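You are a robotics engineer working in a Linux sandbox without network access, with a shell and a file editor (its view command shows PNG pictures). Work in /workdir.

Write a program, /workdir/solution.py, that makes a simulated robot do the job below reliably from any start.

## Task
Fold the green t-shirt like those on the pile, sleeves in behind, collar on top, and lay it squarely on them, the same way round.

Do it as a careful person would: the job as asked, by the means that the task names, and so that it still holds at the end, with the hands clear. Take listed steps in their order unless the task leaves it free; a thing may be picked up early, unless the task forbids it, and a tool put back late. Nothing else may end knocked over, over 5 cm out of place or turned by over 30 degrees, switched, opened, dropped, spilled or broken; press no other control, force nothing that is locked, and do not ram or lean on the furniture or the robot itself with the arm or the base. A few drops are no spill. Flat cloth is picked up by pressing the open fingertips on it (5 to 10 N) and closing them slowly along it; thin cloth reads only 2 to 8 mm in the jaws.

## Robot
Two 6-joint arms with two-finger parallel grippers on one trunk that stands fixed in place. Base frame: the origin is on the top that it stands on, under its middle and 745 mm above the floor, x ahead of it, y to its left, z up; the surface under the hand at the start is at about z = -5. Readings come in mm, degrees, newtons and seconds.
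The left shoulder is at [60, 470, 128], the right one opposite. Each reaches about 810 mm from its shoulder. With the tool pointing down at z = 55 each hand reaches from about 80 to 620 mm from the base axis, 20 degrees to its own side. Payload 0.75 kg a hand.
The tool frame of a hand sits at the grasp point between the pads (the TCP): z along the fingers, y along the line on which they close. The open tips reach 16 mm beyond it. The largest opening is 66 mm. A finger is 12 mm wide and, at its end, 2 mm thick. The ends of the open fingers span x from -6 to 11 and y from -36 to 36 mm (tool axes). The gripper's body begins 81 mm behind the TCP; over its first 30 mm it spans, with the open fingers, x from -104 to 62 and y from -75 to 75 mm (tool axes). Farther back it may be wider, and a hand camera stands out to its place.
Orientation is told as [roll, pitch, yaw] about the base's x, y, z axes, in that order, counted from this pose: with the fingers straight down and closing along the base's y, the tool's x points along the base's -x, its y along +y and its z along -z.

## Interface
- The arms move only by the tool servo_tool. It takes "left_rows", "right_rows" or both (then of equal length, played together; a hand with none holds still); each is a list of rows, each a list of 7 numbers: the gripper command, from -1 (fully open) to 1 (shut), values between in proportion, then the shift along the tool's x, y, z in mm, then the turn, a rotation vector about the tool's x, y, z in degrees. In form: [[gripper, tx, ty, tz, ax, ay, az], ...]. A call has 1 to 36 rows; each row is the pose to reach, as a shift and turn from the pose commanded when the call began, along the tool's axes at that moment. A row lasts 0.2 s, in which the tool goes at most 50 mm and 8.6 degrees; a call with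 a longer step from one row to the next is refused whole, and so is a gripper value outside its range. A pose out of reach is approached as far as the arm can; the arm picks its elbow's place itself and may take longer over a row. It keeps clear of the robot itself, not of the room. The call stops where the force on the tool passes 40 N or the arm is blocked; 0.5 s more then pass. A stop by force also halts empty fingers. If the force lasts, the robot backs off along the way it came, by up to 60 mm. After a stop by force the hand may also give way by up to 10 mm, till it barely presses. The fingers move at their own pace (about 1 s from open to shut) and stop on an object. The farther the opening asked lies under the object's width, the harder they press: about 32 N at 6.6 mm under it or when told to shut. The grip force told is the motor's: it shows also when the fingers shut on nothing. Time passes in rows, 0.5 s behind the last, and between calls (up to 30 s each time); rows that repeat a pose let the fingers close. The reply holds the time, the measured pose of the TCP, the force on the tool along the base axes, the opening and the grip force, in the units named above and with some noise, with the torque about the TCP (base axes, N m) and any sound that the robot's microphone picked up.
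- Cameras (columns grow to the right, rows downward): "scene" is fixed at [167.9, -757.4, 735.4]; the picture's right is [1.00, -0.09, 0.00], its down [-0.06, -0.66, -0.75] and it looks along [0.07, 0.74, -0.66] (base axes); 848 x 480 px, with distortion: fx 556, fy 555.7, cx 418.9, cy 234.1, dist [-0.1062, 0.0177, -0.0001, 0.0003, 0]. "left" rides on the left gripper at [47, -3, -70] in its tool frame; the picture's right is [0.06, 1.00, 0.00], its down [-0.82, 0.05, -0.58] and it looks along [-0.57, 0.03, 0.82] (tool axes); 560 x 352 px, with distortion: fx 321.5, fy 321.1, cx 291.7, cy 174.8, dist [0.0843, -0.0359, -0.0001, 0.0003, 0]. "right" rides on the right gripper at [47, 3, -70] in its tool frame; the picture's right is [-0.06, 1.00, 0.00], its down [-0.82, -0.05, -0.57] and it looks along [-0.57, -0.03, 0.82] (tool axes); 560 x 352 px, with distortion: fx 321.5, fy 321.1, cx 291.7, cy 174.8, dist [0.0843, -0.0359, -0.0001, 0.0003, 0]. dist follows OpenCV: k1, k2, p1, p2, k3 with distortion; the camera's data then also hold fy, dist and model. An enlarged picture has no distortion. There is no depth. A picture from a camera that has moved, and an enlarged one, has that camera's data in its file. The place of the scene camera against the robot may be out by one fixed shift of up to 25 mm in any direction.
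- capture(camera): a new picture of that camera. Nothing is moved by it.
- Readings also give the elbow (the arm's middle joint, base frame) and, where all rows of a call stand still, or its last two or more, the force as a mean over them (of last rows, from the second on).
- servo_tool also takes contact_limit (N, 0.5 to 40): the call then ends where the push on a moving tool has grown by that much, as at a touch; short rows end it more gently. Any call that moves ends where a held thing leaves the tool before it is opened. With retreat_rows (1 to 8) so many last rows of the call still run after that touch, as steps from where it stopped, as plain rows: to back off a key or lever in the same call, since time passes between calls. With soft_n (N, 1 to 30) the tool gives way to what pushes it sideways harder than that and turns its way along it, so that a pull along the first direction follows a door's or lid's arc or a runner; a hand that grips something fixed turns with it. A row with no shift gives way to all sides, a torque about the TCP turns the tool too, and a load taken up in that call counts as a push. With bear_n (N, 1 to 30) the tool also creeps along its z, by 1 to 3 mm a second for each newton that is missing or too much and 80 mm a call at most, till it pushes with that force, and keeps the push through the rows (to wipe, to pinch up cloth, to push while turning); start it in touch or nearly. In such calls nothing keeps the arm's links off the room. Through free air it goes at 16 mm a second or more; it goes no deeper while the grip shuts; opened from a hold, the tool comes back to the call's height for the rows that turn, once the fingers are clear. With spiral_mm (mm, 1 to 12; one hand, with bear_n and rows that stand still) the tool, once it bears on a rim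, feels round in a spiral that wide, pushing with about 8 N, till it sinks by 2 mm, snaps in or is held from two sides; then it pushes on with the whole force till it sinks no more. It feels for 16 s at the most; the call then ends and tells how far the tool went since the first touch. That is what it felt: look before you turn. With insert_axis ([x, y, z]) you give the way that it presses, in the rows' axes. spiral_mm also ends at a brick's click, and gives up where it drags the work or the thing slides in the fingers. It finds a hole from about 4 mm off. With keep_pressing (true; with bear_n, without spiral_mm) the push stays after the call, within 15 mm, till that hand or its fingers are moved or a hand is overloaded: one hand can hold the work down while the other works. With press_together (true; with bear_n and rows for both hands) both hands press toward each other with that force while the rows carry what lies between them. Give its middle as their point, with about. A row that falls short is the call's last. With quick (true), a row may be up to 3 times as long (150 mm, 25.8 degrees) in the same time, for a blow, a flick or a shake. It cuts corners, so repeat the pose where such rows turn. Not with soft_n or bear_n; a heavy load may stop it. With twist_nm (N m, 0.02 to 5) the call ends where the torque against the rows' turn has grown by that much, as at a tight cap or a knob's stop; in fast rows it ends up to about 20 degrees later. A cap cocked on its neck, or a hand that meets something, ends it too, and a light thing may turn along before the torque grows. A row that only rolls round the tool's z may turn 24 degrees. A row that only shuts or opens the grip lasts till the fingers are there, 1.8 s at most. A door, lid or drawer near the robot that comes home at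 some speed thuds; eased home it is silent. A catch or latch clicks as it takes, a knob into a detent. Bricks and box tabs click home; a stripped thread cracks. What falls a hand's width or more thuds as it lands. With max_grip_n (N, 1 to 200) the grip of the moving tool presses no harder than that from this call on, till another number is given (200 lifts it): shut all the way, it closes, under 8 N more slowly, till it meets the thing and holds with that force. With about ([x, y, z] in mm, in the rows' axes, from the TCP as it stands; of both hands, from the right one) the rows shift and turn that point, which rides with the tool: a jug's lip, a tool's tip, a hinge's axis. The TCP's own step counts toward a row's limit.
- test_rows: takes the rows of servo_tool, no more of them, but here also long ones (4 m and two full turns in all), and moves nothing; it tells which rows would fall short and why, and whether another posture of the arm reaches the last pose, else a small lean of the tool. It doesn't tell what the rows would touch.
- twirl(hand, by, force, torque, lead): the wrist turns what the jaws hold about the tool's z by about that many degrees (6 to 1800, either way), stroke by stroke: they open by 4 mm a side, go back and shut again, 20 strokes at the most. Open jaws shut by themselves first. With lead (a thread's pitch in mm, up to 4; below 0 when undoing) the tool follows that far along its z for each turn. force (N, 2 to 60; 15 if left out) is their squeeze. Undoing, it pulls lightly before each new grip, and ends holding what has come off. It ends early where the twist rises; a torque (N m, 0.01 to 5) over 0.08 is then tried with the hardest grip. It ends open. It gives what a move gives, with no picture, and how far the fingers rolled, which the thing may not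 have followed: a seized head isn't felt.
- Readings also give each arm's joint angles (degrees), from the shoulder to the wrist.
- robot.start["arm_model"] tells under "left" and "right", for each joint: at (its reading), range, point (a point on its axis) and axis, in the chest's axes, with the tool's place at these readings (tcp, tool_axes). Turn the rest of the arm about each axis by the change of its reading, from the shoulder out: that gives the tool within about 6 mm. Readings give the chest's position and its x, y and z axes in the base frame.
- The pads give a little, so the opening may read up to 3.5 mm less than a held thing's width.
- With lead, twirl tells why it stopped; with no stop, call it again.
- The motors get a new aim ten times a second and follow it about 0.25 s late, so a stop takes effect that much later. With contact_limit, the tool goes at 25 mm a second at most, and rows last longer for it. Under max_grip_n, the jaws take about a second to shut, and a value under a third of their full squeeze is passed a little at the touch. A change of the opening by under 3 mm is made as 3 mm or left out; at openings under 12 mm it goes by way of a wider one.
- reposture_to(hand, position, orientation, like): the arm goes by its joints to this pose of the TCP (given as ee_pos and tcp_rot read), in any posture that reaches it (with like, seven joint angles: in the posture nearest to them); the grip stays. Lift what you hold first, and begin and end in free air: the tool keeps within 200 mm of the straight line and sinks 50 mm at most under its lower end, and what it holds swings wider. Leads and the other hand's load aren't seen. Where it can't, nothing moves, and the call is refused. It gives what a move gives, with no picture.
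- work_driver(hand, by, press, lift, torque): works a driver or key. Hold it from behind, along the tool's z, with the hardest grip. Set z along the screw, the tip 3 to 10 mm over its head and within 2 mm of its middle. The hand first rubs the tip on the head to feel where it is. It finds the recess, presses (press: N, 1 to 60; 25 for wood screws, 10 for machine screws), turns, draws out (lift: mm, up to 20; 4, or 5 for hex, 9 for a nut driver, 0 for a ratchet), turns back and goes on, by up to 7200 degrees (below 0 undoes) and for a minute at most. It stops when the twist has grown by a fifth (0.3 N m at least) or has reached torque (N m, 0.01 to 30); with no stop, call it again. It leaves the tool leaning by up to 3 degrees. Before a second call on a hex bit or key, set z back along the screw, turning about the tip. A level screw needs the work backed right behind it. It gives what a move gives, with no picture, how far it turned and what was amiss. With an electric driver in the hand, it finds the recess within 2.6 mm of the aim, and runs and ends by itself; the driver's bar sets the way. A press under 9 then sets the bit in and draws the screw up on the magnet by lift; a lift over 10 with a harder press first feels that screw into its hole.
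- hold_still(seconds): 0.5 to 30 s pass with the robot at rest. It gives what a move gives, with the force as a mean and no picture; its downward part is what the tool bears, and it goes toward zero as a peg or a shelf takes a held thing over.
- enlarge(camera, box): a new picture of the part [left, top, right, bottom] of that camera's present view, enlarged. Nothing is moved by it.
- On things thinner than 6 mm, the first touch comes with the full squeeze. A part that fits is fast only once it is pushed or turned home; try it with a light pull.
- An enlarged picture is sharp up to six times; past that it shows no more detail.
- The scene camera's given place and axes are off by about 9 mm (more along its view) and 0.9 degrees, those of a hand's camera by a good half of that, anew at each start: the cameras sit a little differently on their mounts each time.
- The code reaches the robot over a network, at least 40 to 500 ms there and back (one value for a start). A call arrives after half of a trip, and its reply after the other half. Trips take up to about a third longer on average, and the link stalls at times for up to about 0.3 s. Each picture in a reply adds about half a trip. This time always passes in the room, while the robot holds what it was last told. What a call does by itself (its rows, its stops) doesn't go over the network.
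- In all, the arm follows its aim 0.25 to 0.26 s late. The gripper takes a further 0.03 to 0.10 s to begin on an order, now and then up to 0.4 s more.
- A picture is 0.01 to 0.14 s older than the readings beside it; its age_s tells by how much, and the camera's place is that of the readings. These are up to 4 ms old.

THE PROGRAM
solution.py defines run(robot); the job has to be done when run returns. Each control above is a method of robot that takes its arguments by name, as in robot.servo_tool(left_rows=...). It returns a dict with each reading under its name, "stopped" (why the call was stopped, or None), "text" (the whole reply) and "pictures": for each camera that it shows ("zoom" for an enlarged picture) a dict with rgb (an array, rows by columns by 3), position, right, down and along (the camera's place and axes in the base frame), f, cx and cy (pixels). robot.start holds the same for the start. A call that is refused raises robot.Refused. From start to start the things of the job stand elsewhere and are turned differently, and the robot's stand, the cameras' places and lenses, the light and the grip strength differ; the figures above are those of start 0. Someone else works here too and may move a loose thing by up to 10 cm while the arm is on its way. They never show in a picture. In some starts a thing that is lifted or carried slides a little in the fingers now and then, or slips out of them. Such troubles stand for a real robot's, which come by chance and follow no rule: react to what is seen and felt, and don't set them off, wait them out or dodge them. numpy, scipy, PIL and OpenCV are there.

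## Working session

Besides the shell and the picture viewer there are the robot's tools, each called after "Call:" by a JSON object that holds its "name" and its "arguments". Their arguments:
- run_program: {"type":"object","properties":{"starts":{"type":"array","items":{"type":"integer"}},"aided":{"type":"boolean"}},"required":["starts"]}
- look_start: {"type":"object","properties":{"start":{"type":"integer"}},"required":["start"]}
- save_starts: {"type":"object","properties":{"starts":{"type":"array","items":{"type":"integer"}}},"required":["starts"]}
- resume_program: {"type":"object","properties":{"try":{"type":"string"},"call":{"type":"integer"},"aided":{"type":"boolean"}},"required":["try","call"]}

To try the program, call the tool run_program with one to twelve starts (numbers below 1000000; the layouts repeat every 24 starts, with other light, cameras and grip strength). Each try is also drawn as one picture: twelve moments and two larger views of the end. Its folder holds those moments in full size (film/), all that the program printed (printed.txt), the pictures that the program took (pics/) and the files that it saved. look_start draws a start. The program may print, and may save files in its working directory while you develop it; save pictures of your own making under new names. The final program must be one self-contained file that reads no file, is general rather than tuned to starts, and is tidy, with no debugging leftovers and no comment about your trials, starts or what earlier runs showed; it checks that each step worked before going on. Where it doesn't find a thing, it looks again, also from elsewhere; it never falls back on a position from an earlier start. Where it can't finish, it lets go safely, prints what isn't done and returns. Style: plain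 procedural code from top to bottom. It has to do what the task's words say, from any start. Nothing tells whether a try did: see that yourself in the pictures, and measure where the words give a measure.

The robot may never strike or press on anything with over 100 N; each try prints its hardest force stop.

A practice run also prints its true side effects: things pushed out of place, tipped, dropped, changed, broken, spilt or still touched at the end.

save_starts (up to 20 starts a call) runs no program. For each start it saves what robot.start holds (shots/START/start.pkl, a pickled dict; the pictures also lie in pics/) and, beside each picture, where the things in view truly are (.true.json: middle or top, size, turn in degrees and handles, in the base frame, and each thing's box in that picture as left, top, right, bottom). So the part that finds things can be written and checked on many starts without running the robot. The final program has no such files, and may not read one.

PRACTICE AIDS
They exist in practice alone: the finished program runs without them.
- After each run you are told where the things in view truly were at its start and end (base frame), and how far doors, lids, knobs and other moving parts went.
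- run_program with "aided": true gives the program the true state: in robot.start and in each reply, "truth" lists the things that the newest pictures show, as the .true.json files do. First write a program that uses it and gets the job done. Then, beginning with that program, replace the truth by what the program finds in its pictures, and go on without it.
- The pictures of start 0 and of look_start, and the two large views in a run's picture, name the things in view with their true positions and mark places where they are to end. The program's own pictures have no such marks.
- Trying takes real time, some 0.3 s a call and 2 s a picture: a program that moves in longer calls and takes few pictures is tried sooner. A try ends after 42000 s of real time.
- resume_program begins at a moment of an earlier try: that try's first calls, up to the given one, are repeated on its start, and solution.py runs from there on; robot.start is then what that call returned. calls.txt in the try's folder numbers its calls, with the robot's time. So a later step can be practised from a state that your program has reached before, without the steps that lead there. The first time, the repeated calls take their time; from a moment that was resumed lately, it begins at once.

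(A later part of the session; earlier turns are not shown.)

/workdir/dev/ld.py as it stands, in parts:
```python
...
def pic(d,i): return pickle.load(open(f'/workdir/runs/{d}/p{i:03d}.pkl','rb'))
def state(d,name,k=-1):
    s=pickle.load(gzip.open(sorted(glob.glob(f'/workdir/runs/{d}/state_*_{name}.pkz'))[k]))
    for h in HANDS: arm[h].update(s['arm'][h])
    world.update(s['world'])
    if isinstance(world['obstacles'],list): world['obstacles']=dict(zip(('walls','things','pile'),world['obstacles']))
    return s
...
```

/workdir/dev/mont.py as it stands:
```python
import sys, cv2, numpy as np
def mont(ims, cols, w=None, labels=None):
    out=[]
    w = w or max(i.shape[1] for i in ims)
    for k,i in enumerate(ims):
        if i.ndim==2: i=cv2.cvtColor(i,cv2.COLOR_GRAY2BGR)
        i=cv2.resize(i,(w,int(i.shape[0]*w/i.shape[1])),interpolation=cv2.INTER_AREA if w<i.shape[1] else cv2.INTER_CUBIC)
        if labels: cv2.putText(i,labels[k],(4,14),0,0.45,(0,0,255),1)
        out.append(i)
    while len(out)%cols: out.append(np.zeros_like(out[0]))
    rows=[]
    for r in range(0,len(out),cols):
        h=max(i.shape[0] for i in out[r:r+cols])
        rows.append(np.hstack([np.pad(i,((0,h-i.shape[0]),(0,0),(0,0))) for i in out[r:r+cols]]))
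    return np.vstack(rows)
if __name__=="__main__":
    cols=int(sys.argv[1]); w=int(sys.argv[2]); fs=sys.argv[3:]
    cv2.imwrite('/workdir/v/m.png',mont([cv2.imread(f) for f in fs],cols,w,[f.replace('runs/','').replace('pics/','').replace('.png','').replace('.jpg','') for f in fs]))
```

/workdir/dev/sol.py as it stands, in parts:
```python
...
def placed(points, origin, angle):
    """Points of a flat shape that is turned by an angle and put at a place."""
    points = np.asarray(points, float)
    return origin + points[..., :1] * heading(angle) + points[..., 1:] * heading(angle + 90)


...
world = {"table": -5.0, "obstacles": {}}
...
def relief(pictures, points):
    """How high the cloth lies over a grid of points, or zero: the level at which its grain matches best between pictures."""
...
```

Call:
{"name": "run_program", "arguments": {"starts": [240,241,242,243,244,245,246,247,248,249,250,251], "aided": false}}

```text
start 240: the program ran to its end; ended at 663 s after 331 calls; force stops 0; side effects: none; picture: runs/054_start240/film.png
truly, at the start (base frame, mm): green t-shirt middle [154.0, 87.0, 20.0], its own corners (two of the hem, then the upper outer ends) [[99.0, 80.0, 1.0], [159.0, 91.0, -1.0], [166.0, 18.0, -1.0], [148.0, 210.0, -1.0]], the middle of its top edge [208.0, 106.0, 0.0], 22% lying open; washing basket middle [514.0, -386.0, 63.0], turned -88.0 degrees; porch cactus middle [605.0, 631.0, 78.0], turned -92.0 degrees; folded green t-shirt middle [165.0, -178.0, 29.0], turned -108.0 degrees; folded green t-shirt middle [160.0, -185.0, 8.0], turned -111.0 degrees
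truly, at the end (base frame, mm): green t-shirt middle [149.0, -172.0, 54.0], its own corners (two of the hem, then the upper outer ends) [[186.0, -105.0, 41.0], [149.0, -220.0, 41.0], [209.0, -139.0, 64.0], [188.0, -204.0, 46.0]], the middle of its top edge [261.0, -200.0, 41.0], 27% lying open; folded green t-shirt middle [160.0, -181.0, 29.0], turned -106.0 degrees; folded green t-shirt middle [156.0, -187.0, 8.0], turned -110.0 degrees
Step 1: shake
Step 2: trail
Step 3: stretch
Step 4: hem
Step 5: edge
Step 6: shoulders
Step 7: sides in
Step 8: in half
Step 9: onto the pile
Step 10: onto the pile
On the pile, the worst fault is "falls short", at 32% of what is allowed.
The shirt is folded and lies on the pile.

start 241: the program ran to its end; ended at 510 s after 258 calls; force stops 0; side effects: none; picture: runs/054_start241/film.png
truly, at the start (base frame, mm): green t-shirt middle [51.0, 201.0, 16.0], its own corners (two of the hem, then the upper outer ends) [[0.0, 181.0, -3.0], [56.0, 207.0, -4.0], [80.0, 138.0, -5.0], [14.0, 319.0, -4.0]], the middle of its top edge [99.0, 234.0, -4.0], 22% lying open; washing basket middle [351.0, -318.0, 59.0], turned -98.0 degrees; folded green t-shirt middle [45.0, -215.0, 26.0], turned -124.0 degrees; folded green t-shirt middle [39.0, -216.0, 4.0], turned -127.0 degrees
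truly, at the end (base frame, mm): green t-shirt middle [29.0, -205.0, 51.0], its own corners (two of the hem, then the upper outer ends) [[96.0, -205.0, 39.0], [26.0, -268.0, 38.0], [101.0, -184.0, 60.0], [46.0, -241.0, 46.0]], the middle of its top edge [136.0, -259.0, 38.0], 27% lying open; folded green t-shirt middle [45.0, -215.0, 26.0], turned -124.0 degrees; folded green t-shirt middle [39.0, -216.0, 4.0], turned -127.0 degrees; washing basket middle [351.0, -318.0, 59.0], turned -98.0 degrees
Step 1: shake
Step 2: trail
Step 3: stretch
Step 4: shoulders
Step 5: sides in
Step 6: in half
Step 7: onto the pile
On the pile, the worst fault is "off the middle", at 51% of what is allowed.
The shirt is folded and lies on the pile.

start 242: the program ran to its end; ended at 2193 s after 1061 calls; force stops 0; side effects: none; picture: runs/054_start242/film.png
truly, at the start (base frame, mm): green t-shirt middle [164.0, 107.0, 12.0], its own corners (two of the hem, then the upper outer ends) [[112.0, 87.0, -7.0], [169.0, 112.0, -8.0], [193.0, 43.0, -9.0], [129.0, 225.0, -8.0]], the middle of its top edge [213.0, 139.0, -8.0], 22% lying open; washing basket middle [459.0, -429.0, 55.0], turned -92.0 degrees; folded green t-shirt middle [94.0, -242.0, 21.0], turned -96.0 degrees; folded green t-shirt middle [92.0, -251.0, 0.0], turned -98.0 degrees
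truly, at the end (base frame, mm): green t-shirt middle [82.0, -237.0, 46.0], its own corners (two of the hem, then the upper outer ends) [[118.0, -167.0, 33.0], [136.0, -298.0, 37.0], [142.0, -272.0, 33.0], [123.0, -257.0, 38.0]], the middle of its top edge [200.0, -250.0, 37.0], 30% lying open; folded green t-shirt middle [94.0, -242.0, 21.0], turned -96.0 degrees; folded green t-shirt middle [92.0, -251.0, 0.0], turned -98.0 degrees; washing basket middle [459.0, -429.0, 55.0], turned -92.0 degrees
Step 1: shake
Step 2: shake
Step 3: trail
Step 4: stretch
Step 5: again
Step 6: shoulders
Step 7: hem
Step 8: sides in
Step 9: in half
Step 10: onto the pile
Step 11: onto the pile
Step 12: onto the pile
Step 13: aside
Step 14: onto the pile
Step 15: shake
Step 16: trail
Step 17: stretch
Step 18: shake
Step 19: trail
Step 20: stretch
Step 21: shake
Step 22: trail
Step 23: stretch
Step 24: shake
Step 25: trail
Step 26: stretch
Step 27: edge
Step 28: shoulders
Step 29: shoulders
Step 30: shoulders
Step 31: right side
Step 32: shoulders
Step 33: sides in
Step 34: in half
Step 35: onto the pile
On the pile, the worst fault is "off the middle", at 166% of what is allowed.
On the pile, the worst fault is "sticks out", at 88% of what is allowed.
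The shirt is folded and lies on the pile.

start 243: the program ran to its end; ended at 2590 s after 1257 calls; force stops 0; side effects: none; picture: runs/054_start243/film.png
truly, at the start (base frame, mm): green t-shirt middle [84.0, -240.0, 22.0], its own corners (two of the hem, then the upper outer ends) [[126.0, -204.0, 3.0], [81.0, -247.0, 1.0], [35.0, -189.0, 1.0], [157.0, -339.0, 1.0]], the middle of its top edge [49.0, -286.0, 2.0], 22% lying open
truly, at the end (base frame, mm): green t-shirt middle [47.0, 219.0, 55.0], its own corners (two of the hem, then the upper outer ends) [[4.0, 105.0, 40.0], [-33.0, 254.0, 45.0], [5.0, 157.0, 62.0], [-8.0, 239.0, 61.0]], the middle of its top edge [-46.0, 180.0, 43.0], 27% lying open; folded green t-shirt middle [42.0, 224.0, 31.0], turned 114.0 degrees; folded green t-shirt middle [39.0, 227.0, 10.0], turned 110.0 degrees
Step 1: shake
Step 2: trail
Step 3: stretch
Step 4: shake
Step 5: stretch
Step 6: again
Step 7: shoulders
Step 8: right side
Step 9: sides in
Step 10: shake
Step 11: stretch
Step 12: left side
Step 13: shake
Step 14: trail
Step 15: stretch
Step 16: right side
Step 17: sides in
Step 18: in half
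Step 19: shoulders
Step 20: shake
Step 21: stretch
Step 22: right side
Step 23: shoulders
Step 24: sides in
Step 25: in half
Step 26: onto the pile
On the pile, the worst fault is "sticks out", at 104% of what is allowed.
On the pile, the worst fault is "sticks out", at 104% of what is allowed.
On the pile, the worst fault is "sticks out", at 104% of what is allowed.
On the pile, the worst fault is "sticks out", at 104% of what is allowed.
Step 27: shake
Step 28: trail
Step 29: stretch
Step 30: shake
Step 31: stretch
Step 32: shoulders
Step 33: left side
Step 34: shake
Step 35: stretch
Step 36: right side
Step 37: shoulders
Step 38: left side
Step 39: shake
Step 40: trail
Step 41: stretch
Step 42: edge
Step 43: left side
Step 44: shoulders
Step 45: sides in
Step 46: in half
Step 47: onto the pile
On the pile, the worst fault is "sticks out", at 73% of what is allowed.
The shirt is folded and lies on the pile.

start 244: the program ran to its end; ended at 498 s after 254 calls; force stops 0; side effects: none; picture: runs/054_start244/film.png
truly, at the start (base frame, mm): green t-shirt middle [157.0, 136.0, 20.0], its own corners (two of the hem, then the upper outer ends) [[108.0, 111.0, 1.0], [161.0, 142.0, 0.0], [192.0, 75.0, -1.0], [109.0, 249.0, 0.0]], the middle of its top edge [202.0, 173.0, 0.0], 22% lying open; washing basket middle [474.0, -320.0, 63.0], turned -93.0 degrees; folded green t-shirt middle [198.0, -208.0, 29.0], turned -90.0 degrees; folded green t-shirt middle [200.0, -212.0, 8.0], turned -93.0 degrees
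truly, at the end (base frame, mm): green t-shirt middle [195.0, -210.0, 54.0], its own corners (two of the hem, then the upper outer ends) [[276.0, -172.0, 43.0], [275.0, -231.0, 42.0], [229.0, -167.0, 49.0], [231.0, -249.0, 64.0]], the middle of its top edge [303.0, -229.0, 41.0], 27% lying open; folded green t-shirt middle [198.0, -208.0, 29.0], turned -90.0 degrees; folded green t-shirt middle [200.0, -212.0, 8.0], turned -93.0 degrees; washing basket middle [474.0, -320.0, 63.0], turned -93.0 degrees
Step 1: shake
Step 2: stretch
Step 3: hem
Step 4: sides in
Step 5: in half
Step 6: onto the pile
On the pile, the worst fault is "off the middle", at 82% of what is allowed.
The shirt is folded and lies on the pile.

start 245: the program ran to its end; ended at 596 s after 294 calls; force stops 0; side effects: none; picture: runs/054_start245/film.png
truly, at the start (base frame, mm): green t-shirt middle [125.0, 191.0, 14.0], its own corners (two of the hem, then the upper outer ends) [[73.0, 170.0, -5.0], [129.0, 196.0, -6.0], [154.0, 127.0, -7.0], [86.0, 308.0, -6.0]], the middle of its top edge [172.0, 224.0, -6.0], 22% lying open; washing basket middle [583.0, -278.0, 57.0], turned -78.0 degrees; folded green t-shirt middle [170.0, -216.0, 23.0], turned -99.0 degrees; folded green t-shirt middle [166.0, -224.0, 2.0], turned -102.0 degrees
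truly, at the end (base frame, mm): green t-shirt middle [158.0, -213.0, 49.0], its own corners (two of the hem, then the upper outer ends) [[197.0, -178.0, 39.0], [179.0, -250.0, 37.0], [192.0, -175.0, 66.0], [193.0, -238.0, 49.0]], the middle of its top edge [268.0, -228.0, 35.0], 26% lying open; folded green t-shirt middle [170.0, -216.0, 23.0], turned -99.0 degrees; folded green t-shirt middle [166.0, -224.0, 2.0], turned -102.0 degrees
Step 1: shake
Step 2: trail
Step 3: stretch
Step 4: hem
Step 5: shoulders
Step 6: sides in
Step 7: in half
Step 8: onto the pile
On the pile, the worst fault is "off the middle", at 61% of what is allowed.
The shirt is folded and lies on the pile.

start 246: the program ran to its end; ended at 491 s after 241 calls; force stops 0; side effects: none; picture: runs/054_start246/film.png
truly, at the start (base frame, mm): green t-shirt middle [81.0, 222.0, 19.0], its own corners (two of the hem, then the upper outer ends) [[26.0, 214.0, 1.0], [87.0, 227.0, -1.0], [96.0, 154.0, -1.0], [70.0, 345.0, -1.0]], the middle of its top edge [135.0, 243.0, 0.0], 22% lying open; washing basket middle [403.0, -370.0, 63.0], turned -96.0 degrees
truly, at the end (base frame, mm): green t-shirt middle [25.0, -181.0, 54.0], its own corners (two of the hem, then the upper outer ends) [[124.0, -179.0, 41.0], [70.0, -261.0, 41.0], [78.0, -158.0, 65.0], [50.0, -234.0, 53.0]], the middle of its top edge [124.0, -238.0, 41.0], 26% lying open; folded green t-shirt middle [18.0, -197.0, 29.0], turned -120.0 degrees; folded green t-shirt middle [12.0, -200.0, 8.0], turned -123.0 degrees; washing basket middle [403.0, -370.0, 63.0], turned -96.0 degrees
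Step 1: shake
Step 2: stretch
Step 3: shoulders
Step 4: sides in
Step 5: in half
Step 6: onto the pile
On the pile, the worst fault is "sticks out", at 88% of what is allowed.
The shirt is folded and lies on the pile.

start 247: the program ran to its end; ended at 1566 s after 760 calls; force stops 0; side effects: none; picture: runs/054_start247/film.png
truly, at the start (base frame, mm): green t-shirt middle [142.0, 130.0, 21.0], its own corners (two of the hem, then the upper outer ends) [[93.0, 104.0, 2.0], [146.0, 136.0, 0.0], [179.0, 71.0, 0.0], [90.0, 242.0, 0.0]], the middle of its top edge [185.0, 169.0, 1.0], 22% lying open; washing basket middle [540.0, -311.0, 64.0], turned -85.0 degrees; folded green t-shirt middle [166.0, -179.0, 30.0], turned -85.0 degrees; folded green t-shirt middle [168.0, -185.0, 9.0], turned -87.0 degrees
truly, at the end (base frame, mm): green t-shirt middle [158.0, -173.0, 55.0], its own corners (two of the hem, then the upper outer ends) [[192.0, -103.0, 42.0], [226.0, -225.0, 43.0], [211.0, -124.0, 61.0], [198.0, -192.0, 51.0]], the middle of its top edge [272.0, -166.0, 42.0], 27% lying open; folded green t-shirt middle [166.0, -179.0, 30.0], turned -85.0 degrees; folded green t-shirt middle [168.0, -185.0, 9.0], turned -87.0 degrees
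Step 1: shake
Step 2: shake
Step 3: stretch
Step 4: shake
Step 5: stretch
Step 6: hem
Step 7: sides in
Step 8: in half
Step 9: shake
Step 10: stretch
Step 11: shoulders
Step 12: hem
Step 13: sides in
Step 14: in half
Step 15: shoulders
Step 16: hem
Step 17: sides in
Step 18: in half
Step 19: shoulders
Step 20: right side
Step 21: shake
Step 22: stretch
Step 23: left side
Step 24: shoulders
Step 25: hem
Step 26: sides in
Step 27: in half
Step 28: onto the pile
On the pile, the worst fault is "sticks out", at 58% of what is allowed.
The shirt is folded and lies on the pile.

start 248: the program ran to its end; ended at 1009 s after 491 calls; force stops 0; side effects: none; picture: runs/054_start248/film.png
truly, at the start (base frame, mm): green t-shirt middle [125.0, 142.0, 14.0], its own corners (two of the hem, then the upper outer ends) [[71.0, 128.0, -5.0], [130.0, 147.0, -6.0], [145.0, 75.0, -7.0], [103.0, 263.0, -6.0]], the middle of its top edge [176.0, 168.0, -6.0], 22% lying open; washing basket middle [557.0, -241.0, 57.0], turned -75.0 degrees; folded green t-shirt middle [101.0, -200.0, 23.0], turned -72.0 degrees; folded green t-shirt middle [103.0, -203.0, 2.0], turned -75.0 degrees
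truly, at the end (base frame, mm): green t-shirt middle [92.0, -205.0, 48.0], its own corners (two of the hem, then the upper outer ends) [[156.0, -123.0, 37.0], [148.0, -236.0, 35.0], [131.0, -163.0, 49.0], [158.0, -241.0, 46.0]], the middle of its top edge [208.0, -180.0, 35.0], 28% lying open; folded green t-shirt middle [101.0, -200.0, 23.0], turned -72.0 degrees; folded green t-shirt middle [103.0, -203.0, 2.0], turned -75.0 degrees
Step 1: shake
Step 2: stretch
Step 3: hem
Step 4: shoulders
Step 5: hem
Step 6: sides in
Step 7: in half
Step 8: shoulders
Step 9: shake
Step 10: stretch
Step 11: again
Step 12: shoulders
Step 13: hem
Step 14: sides in
Step 15: in half
Step 16: onto the pile
On the pile, the worst fault is "askew", at 37% of what is allowed.
The shirt is folded and lies on the pile.

start 249: the program ran to its end; ended at 590 s after 269 calls; force stops 0; side effects: none; picture: runs/054_start249/film.png
truly, at the start (base frame, mm): green t-shirt middle [99.0, 229.0, 13.0], its own corners (two of the hem, then the upper outer ends) [[44.0, 222.0, -5.0], [104.0, 234.0, -7.0], [112.0, 161.0, -7.0], [90.0, 352.0, -7.0]], the middle of its top edge [153.0, 250.0, -6.0], 22% lying open; washing basket middle [524.0, -251.0, 57.0], turned -80.0 degrees; folded green t-shirt middle [165.0, -208.0, 23.0], turned -88.0 degrees; folded green t-shirt middle [165.0, -220.0, 2.0], turned -91.0 degrees
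truly, at the end (base frame, mm): green t-shirt middle [163.0, -209.0, 48.0], its own corners (two of the hem, then the upper outer ends) [[246.0, -154.0, 39.0], [206.0, -246.0, 35.0], [206.0, -183.0, 42.0], [183.0, -244.0, 59.0]], the middle of its top edge [271.0, -207.0, 35.0], 28% lying open; folded green t-shirt middle [165.0, -207.0, 23.0], turned -88.0 degrees; folded green t-shirt middle [165.0, -220.0, 2.0], turned -91.0 degrees; washing basket middle [524.0, -251.0, 57.0], turned -80.0 degrees
Step 1: shake
Step 2: stretch
Step 3: hem
Step 4: shoulders
Step 5: sides in
Step 6: in half
Step 7: onto the pile
On the pile, the worst fault is "sticks out", at 88% of what is allowed.
The shirt is folded and lies on the pile.

start 250: the program ran to its end; ended at 983 s after 462 calls; force stops 0; side effects: none; picture: runs/054_start250/film.png
truly, at the start (base frame, mm): green t-shirt middle [155.0, 143.0, 20.0], its own corners (two of the hem, then the upper outer ends) [[101.0, 130.0, 1.0], [160.0, 148.0, 0.0], [175.0, 76.0, -1.0], [135.0, 265.0, 0.0]], the middle of its top edge [207.0, 168.0, 0.0], 22% lying open; washing basket middle [541.0, -240.0, 63.0], turned -74.0 degrees; porch cactus middle [387.0, 770.0, 79.0], turned -78.0 degrees
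truly, at the end (base frame, mm): green t-shirt middle [108.0, -158.0, 54.0], its own corners (two of the hem, then the upper outer ends) [[160.0, -120.0, 43.0], [191.0, -192.0, 42.0], [143.0, -88.0, 66.0], [162.0, -201.0, 54.0]], the middle of its top edge [219.0, -139.0, 41.0], 26% lying open; folded green t-shirt middle [117.0, -155.0, 29.0], turned -82.0 degrees; folded green t-shirt middle [117.0, -167.0, 8.0], turned -85.0 degrees
Step 1: shake
Step 2: trail
Step 3: stretch
Step 4: shoulders
Step 5: sides in
Step 6: in half
Step 7: onto the pile
On the pile, the worst fault is "sticks out", at 104% of what is allowed.
Step 8: shake
Step 9: trail
Step 10: stretch
Step 11: shoulders
Step 12: sides in
Step 13: in half
Step 14: onto the pile
On the pile, the worst fault is "falls short", at 55% of what is allowed.
The shirt is folded and lies on the pile.

start 251: the program ran to its end; ended at 569 s after 272 calls; force stops 0; side effects: none; picture: runs/054_start251/film.png
truly, at the start (base frame, mm): green t-shirt middle [114.0, 163.0, 20.0], its own corners (two of the hem, then the upper outer ends) [[82.0, 118.0, 1.0], [115.0, 170.0, 0.0], [173.0, 125.0, -1.0], [19.0, 241.0, -1.0]], the middle of its top edge [137.0, 216.0, 0.0], 21% lying open; washing basket middle [536.0, -245.0, 63.0], turned -80.0 degrees; folded green t-shirt middle [135.0, -205.0, 29.0], turned -84.0 degrees; folded green t-shirt middle [135.0, -214.0, 8.0], turned -87.0 degrees; porch cactus middle [497.0, 776.0, 78.0], turned -84.0 degrees
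truly, at the end (base frame, mm): green t-shirt middle [131.0, -195.0, 54.0], its own corners (two of the hem, then the upper outer ends) [[161.0, -132.0, 42.0], [210.0, -243.0, 41.0], [172.0, -139.0, 66.0], [182.0, -212.0, 53.0]], the middle of its top edge [239.0, -184.0, 41.0], 27% lying open; folded green t-shirt middle [135.0, -205.0, 29.0], turned -84.0 degrees; folded green t-shirt middle [135.0, -214.0, 8.0], turned -87.0 degrees
Step 1: shake
Step 2: trail
Step 3: stretch
Step 4: shoulders
Step 5: sides in
Step 6: in half
Step 7: onto the pile
On the pile, the worst fault is "falls short", at 62% of what is allowed.
The shirt is folded and lies on the pile.
```

```bash
cd /workdir; grep -n "DBG\|log(" solution.py; ls runs/054_start240 runs/054_start240/film; ls runs/054_start240/pics | tail -4; python3 - <<'EOF'
import numpy as np
R={240:((149,-172),(261,-200),(160,-181),-106),241:((29,-205),(136,-259),(45,-215),-124),242:((82,-237),(200,-250),(94,-242),-96),243:((47,219),(-46,180),(42,224),114),244:((195,-210),(303,-229),(198,-208),-90),245:((158,-213),(268,-228),(170,-216),-99),246:((25,-181),(124,-238),(18,-197),-120),247:((158,-173),(272,-166),(166,-179),-85),248:((92,-205),(208,-180),(101,-200),-72),249:((163,-209),(271,-207),(165,-207),-88),250:((108,-158),(219,-139),(117,-155),-82),251:((131,-195),(239,-184),(135,-205),-84)}
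for s,(m,n,p,a) in R.items():
    a=np.radians(a+90); M=np.array([[np.cos(a),np.sin(a)],[-np.sin(a),np.cos(a)]])
    print(s,'middle',(M@np.subtract(m,p)).round(),'neck',(M@np.subtract(n,p)).round())
EOF
python3 - <<'EOF'
import cv2,glob,sys,numpy as np
sys.path.insert(0,'/workdir/dev')
from mont import mont
ims=[];lab=[]
for s in range(240,252):
    f=sorted(glob.glob(f'/workdir/runs/054_start{s}/pics/*.png'),key=lambda n:int(n.split('/')[-1].split('_')[0]))
    ims.append(cv2.imread(f[-5])); lab.append(str(s))
cv2.imwrite('/workdir/v/m.png',mont(ims,3,520,lab))
EOF
```

```text
460:    return np.log(soft[..., 1] / np.maximum(soft[..., 0], soft[..., 2]))
632:        views = [on_map(picture, np.log(cv2.GaussianBlur(picture["rgb"].astype(np.float32), (0, 0), 2) + 5),
1012:        light = np.log(picture["rgb"].sum(axis=2, dtype=np.float32) + 20)
1197:    light = np.log(shirt["light"] + 5).astype(np.float32)
runs/054_start240:
calls.txt
film
film.png
pics
printed.txt
solution.py

runs/054_start240/film:
00_0s.png
01_25s.png
02_47s.png
03_91s.png
04_116s.png
05_146s.png
06_191s.png
07_247s.png
08_308s.png
09_435s.png
10_541s.png
11_663s.png
374_right.json
374_right.png
376_right.json
376_right.png
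240 middle [-13.   6.] neck [102.  10.]
241 middle [-19.  -1.] neck [100.  14.]
242 middle [-12.   4.] neck [106.   3.]
243 middle [-3.  7.] neck [98.  4.]
244 middle [-3. -2.] neck [105. -21.]
245 middle [-12.   1.] neck [99.  3.]
246 middle [-2. 17.] neck [112.  17.]
247 middle [-7.  7.] neck [107.   4.]
248 middle [-10.  -2.] neck [108. -14.]
249 middle [-2. -2.] neck [106.  -4.]
250 middle [-9. -2.] neck [103.   2.]
251 middle [-3. 10.] neck [106.  10.]
```

View /workdir/v/m.png

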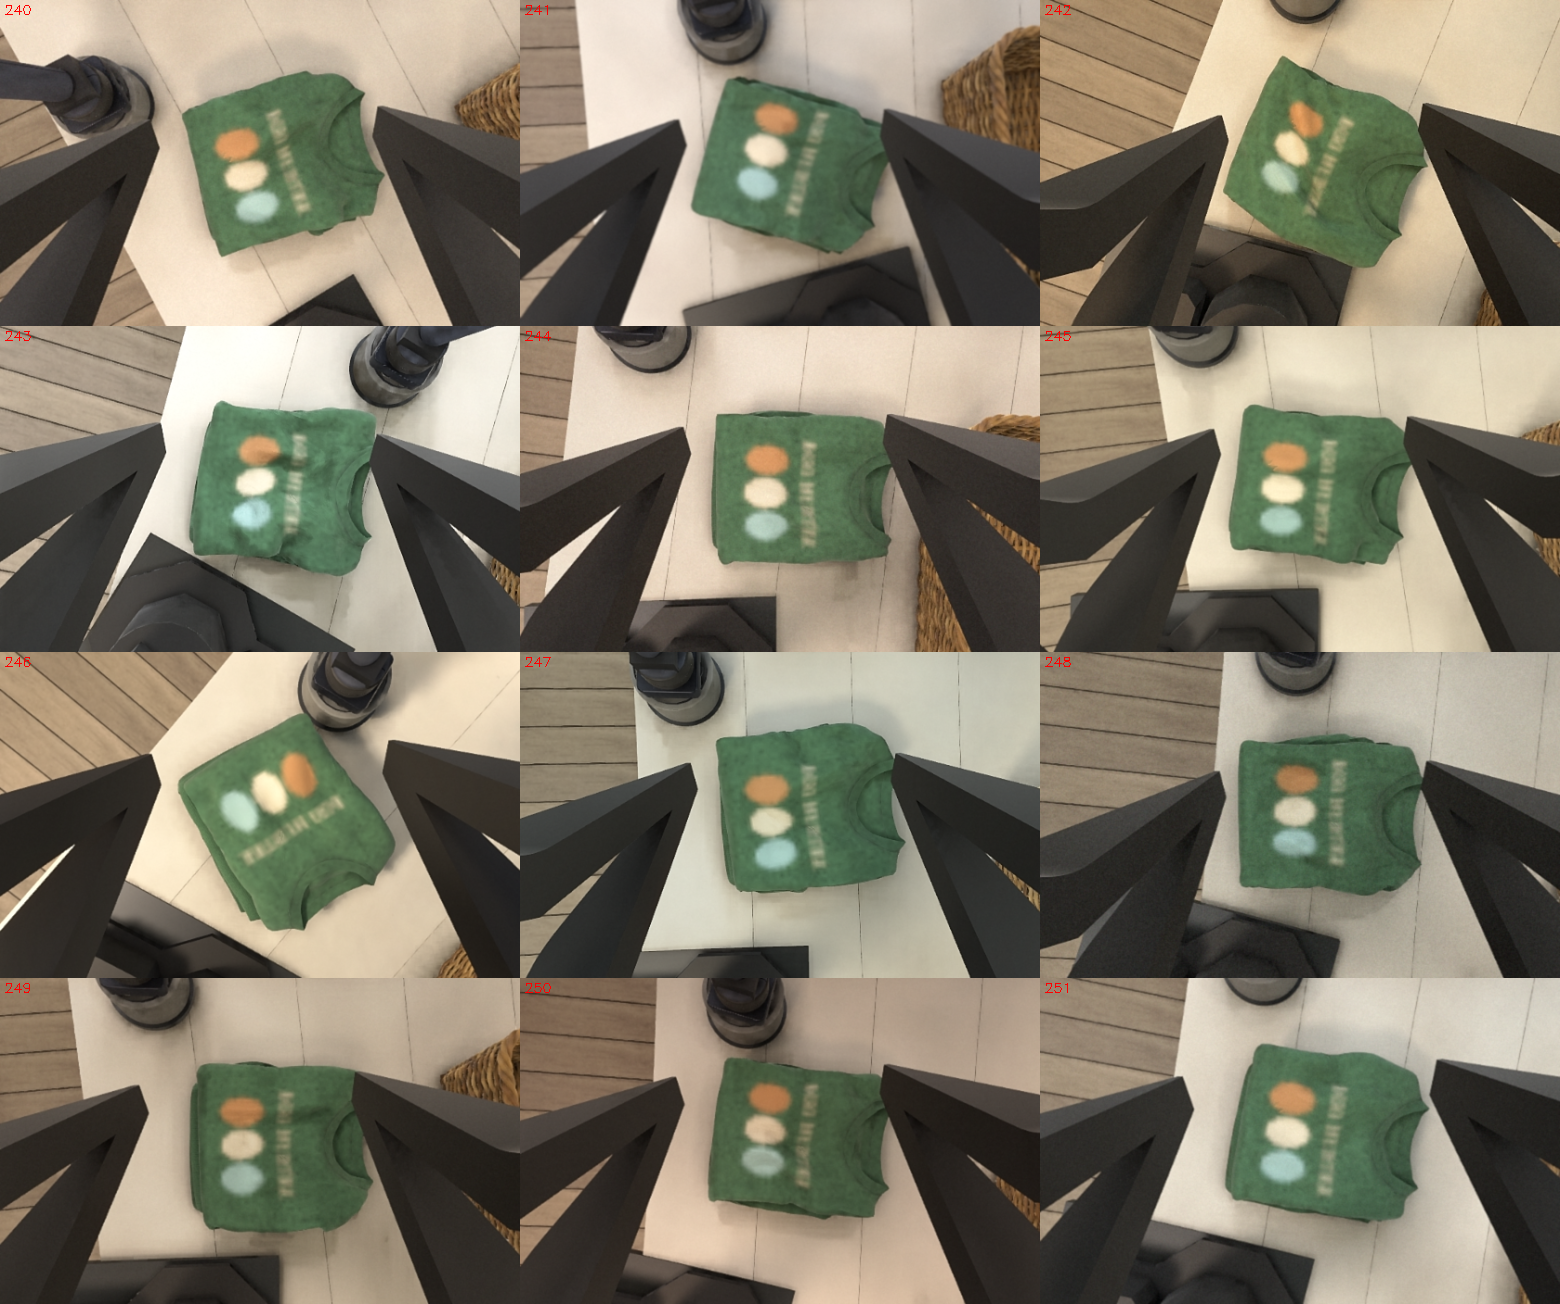

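```bash
cd /workdir; export OMP_NUM_THREADS=1; cat > dev/fin.py <<'EOF'
import cv2,glob,sys,numpy as np
sys.path.insert(0,'/workdir/dev')
from mont import mont
ims=[];lab=[]
for s in sys.argv[2].split(','):
    f=sorted(glob.glob(f'/workdir/runs/{sys.argv[1]}_start{s}/pics/*.png'),key=lambda n:int(n.split('/')[-1].split('_')[0]))
    for k in eval(sys.argv[3]): ims.append(cv2.imread(f[k])[20:330,130:450]); lab.append(f'{s}')
cv2.imwrite('/workdir/v/f.png',mont(ims,int(sys.argv[4]),int(sys.argv[5]),lab))
EOF
python3 dev/fin.py 054 243,242,246 "(-8,-6,-3,-1)" 4 380; cat > /tmp/p.py <<'EOF'
exec(open('/workdir/dev/ld.py').read())
for d,k in (('052_start177',0),('049_start170',54),('049_start172',28)):
    st=state(d,'shirt',k); P=[pic(d,i) for i in st['shirt']['pictures']]
    u=np.mgrid[150:-150:-2.,130:-130:-2.].transpose(1,2,0); h=relief(P,placed(u,*world['pile']))
    print(d); print('    ',' '.join(f'{y:4.0f}' for y in u[0,5:-10:5,1]))
    for i in range(20,136,12): print(f'{u[i,0,0]:4.0f}',' '.join(f'{v:4d}' for v in h[i,5:-10:5]))
EOF
timeout 100 python3 /tmp/p.py
```

```text
052_start177
      120  110  100   90   80   70   60   50   40   30   20   10    0  -10  -20  -30  -40  -50  -60  -70  -80  -90 -100
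 110    0    0    0    0    0    0    0    0    0    0    0    0   39   39    0    0    0    0    0    0    0    0    0
  86    0    0    0    9   45   54   51   48   42   42   48   48   51   54   54   54   54   48   48   24   27    0    0
  62    0    0    6   54   60   60   60   57   54   54   54   57   60   60   60   63   60   54   54   33   45   18    3
  38    0    0   39   63   63   63   63   63   63   63   63   66   66   66   69   69   69   66   51   66   48   21    0
  14    0    9   45   63   66   63   60   60   60   63   63   63   63   66   69   72   72   54   51   33   51   24    0
 -10   21   42   54   57   63   60   60   57   57   57   63   66   69   69   72   72   72   48   36   36   30   24    0
 -34   36   45    0    0    0   66   69   60   60   60   66   75   75   78   81   81   75   57   51   39   27   24    0
 -58    3   21   51   57   63   66   63   60   60   63   69   72   75   81   81   81   78   33   36   36   39    0    0
 -82    0   12   15   54   60   63   60   60   60   66   69   72   75   75   81   81   75   42   39   39   39    0    0
-106    0    0    0   45   48   48   48   54   57   60   66   69   72   75   78   75   66    9   21   33   24    0    0
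049_start170
      120  110  100   90   80   70   60   50   40   30   20   10    0  -10  -20  -30  -40  -50  -60  -70  -80  -90 -100
 110    0    0    0    0    0   39   45   36   39   36    0    0    0   42   45   42   39    0    0    0    0    0    0
  86    0    0   45   54   54   54   51   54   51   45   42   45   48   51   54   57   60   63   66   60   27    0    0
  62    0   57   63   66   66   63   63   63   63   63   63   63   63   63   69   69   75   75   75   60   45   21    0
  38    0   69   75   72   72   72   72   69   69   69   69   69   69   69   72   75   78   81   96   63   48   18    0
  14    0    0   78   78   75   72   75   72   72   69   69   69   69   69   72   78   81   81   84   63   48   21    0
 -10    0    0   75   78   75   72   72   72   72   72   72   69   66   69   75   72   72   72   72   69   48   24    0
 -34    0    0   72   75   87   12   66   66   69   75   60   63   63   72   69   66   66   69   69   48   45   21    0
 -58    0    0   66   66   66   66   66   63   60   60   60   60   63   63   63   63   66   69   66   63   42    0    0
 -82    0   48   57   60   60   60   60   60   57   57   57   57   57   60   60   60   60   63   57   57   21    0    0
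-106    0    0    0    0    0   12   18   15   15   15   18   21   33   18   15   30   18   15   15   18   18    0    0
049_start172
      120  110  100   90   80   70   60   50   40   30   20   10    0  -10  -20  -30  -40  -50  -60  -70  -80  -90 -100
 110    0    0    0    0    0    0    0    0    0    0    0    0    0    0    0    0   42   42   39    0    0    0    0
  86    0    0    0    0   51   57   60   60   60   51   48   45   42   42   45   51   51   54   57   57   57   24    0
  62    0    0    0    0   63   63   60   60   54   54   54   51   51   54   57   57   60   63   66   66   66   48   12
  38    0    0    0   60   69   69   69   72   66   66   63   63   63   63   66   66   69   72   72   69   63   57    0
  14    0    0    0   60   69   72   72   72   72   69   69   66   63   63   66   69   69   75   75   75   75   30    0
 -10    0    0    0   63   69   72   72   72   72   72   69   66   66   69   72   75   75   75   72   69   57   30    0
 -34    0    0    0   39   66   78   72   69   72   75   69   69   69   75   78   78   75   72   72   72   72   33    0
 -58    0    0    0   21   57   75   69   69   69   72   72   72   69   72   72   72   69   66   69   72   72   45    0
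 -82    0    0    0    0   60   69   69   66   66   66   63   63   63   63   63   63   63   63   66   66   69   57    0
-106    0    0    0    0   60   60   63   63   66   63   63   57   57   42   42   42   39   42   39   36   12    0    0
```

View /workdir/v/f.png

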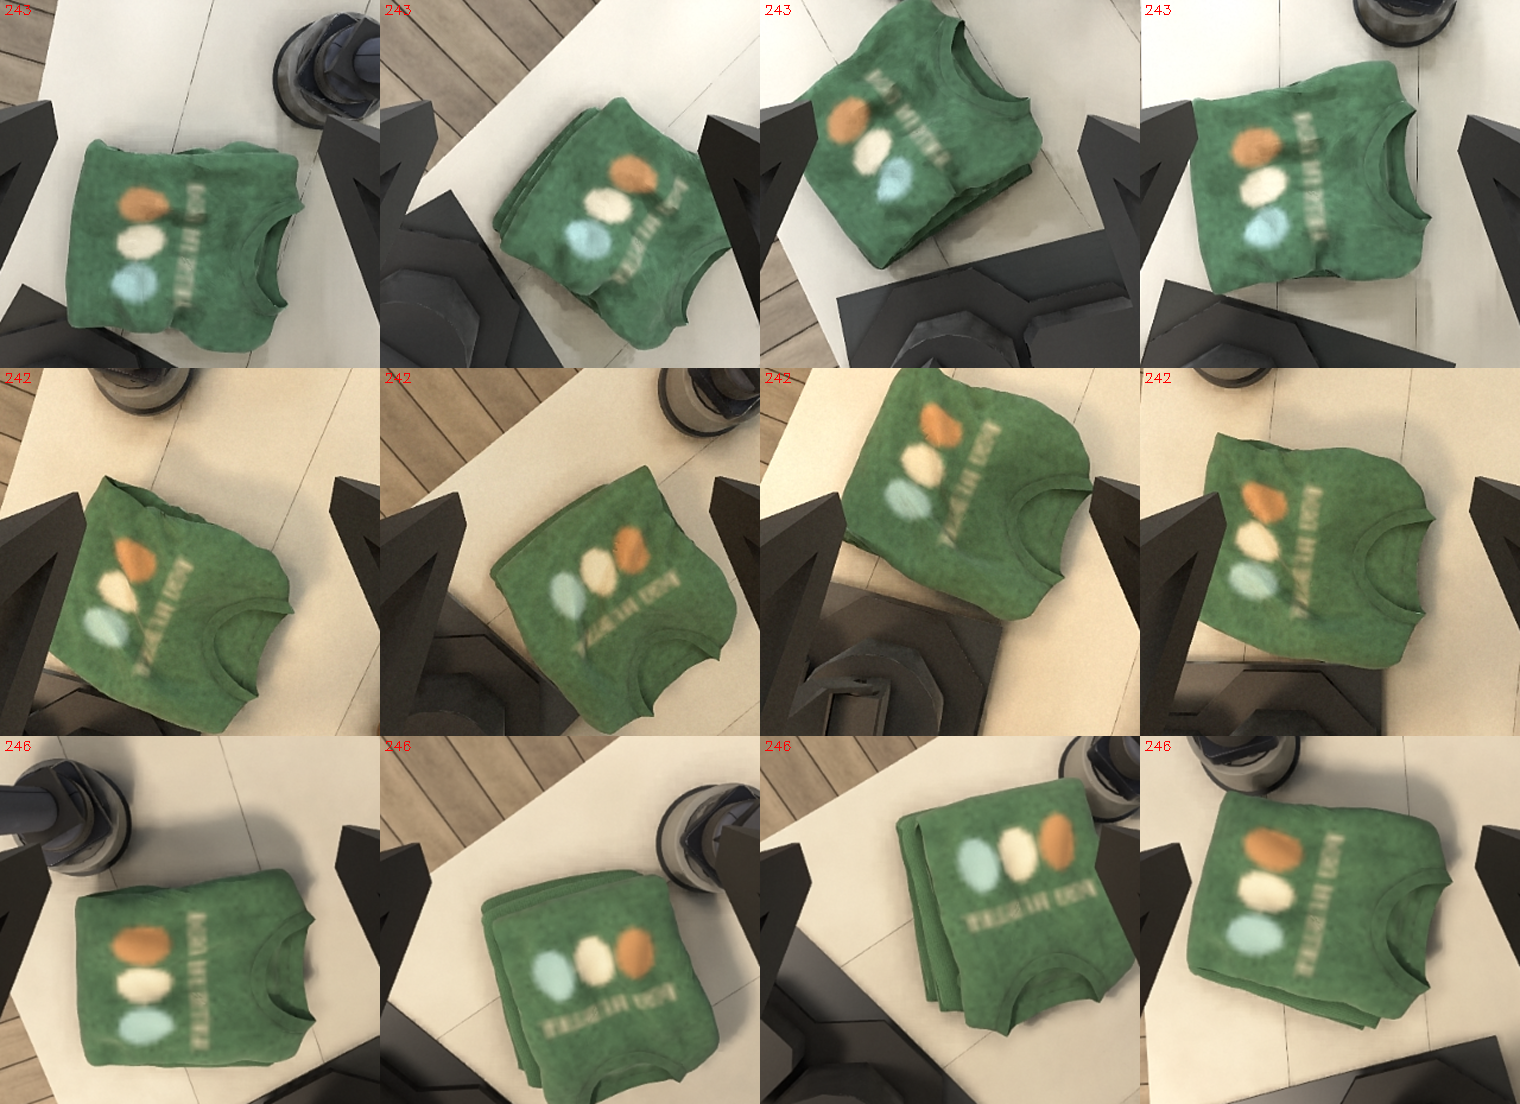

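```bash
cd /workdir; sed -n 270,310p runs/054_start240/calls.txt | cut -c1-200; ls runs/054_start242/pics | wc -l; cat runs/054_start242/pics/$(ls runs/054_start242/pics | grep json | sed -n 100p) | head -c 600
```

```text
270 549.6 s servo_tool
271 549.6 s capture
272 553.4 s servo_tool
273 556.0 s servo_tool
274 559.2 s servo_tool
275 561.2 s servo_tool
276 562.6 s servo_tool
277 565.8 s servo_tool
278 569.1 s servo_tool
279 569.9 s servo_tool
280 570.9 s servo_tool
281 573.1 s servo_tool
282 574.1 s servo_tool
283 576.1 s servo_tool
284 579.9 s servo_tool
285 580.0 s capture
286 582.7 s servo_tool
287 582.8 s capture
288 584.3 s servo_tool
289 587.4 s servo_tool
290 589.4 s servo_tool
291 589.4 s capture
292 591.9 s servo_tool
293 592.0 s capture
294 594.5 s servo_tool
295 594.6 s capture
296 598.5 s servo_tool
297 601.1 s servo_tool
298 604.3 s servo_tool
299 605.9 s servo_tool
300 607.3 s servo_tool
301 611.0 s servo_tool
302 617.2 s servo_tool
303 618.6 s servo_tool
304 620.3 s servo_tool
305 622.7 s servo_tool
306 624.9 s servo_tool
307 627.3 s servo_tool
308 628.7 s servo_tool
309 630.5 s servo_tool
310 633.0 s servo_tool
658
{"position": [103.5, 18.4, 429.9], "right": [-0.9651, 0.2401, -0.1053], "down": [0.2288, 0.9674, 0.1087], "along": [0.128, 0.0808, -0.9885], "f": 321.5, "cx": 291.7, "cy": 174.8, "fy": 321.1, "dist": [0.0843, -0.0359, -0.0001, 0.0003, 0], "model": "radial", "age_s": 0.033}
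```

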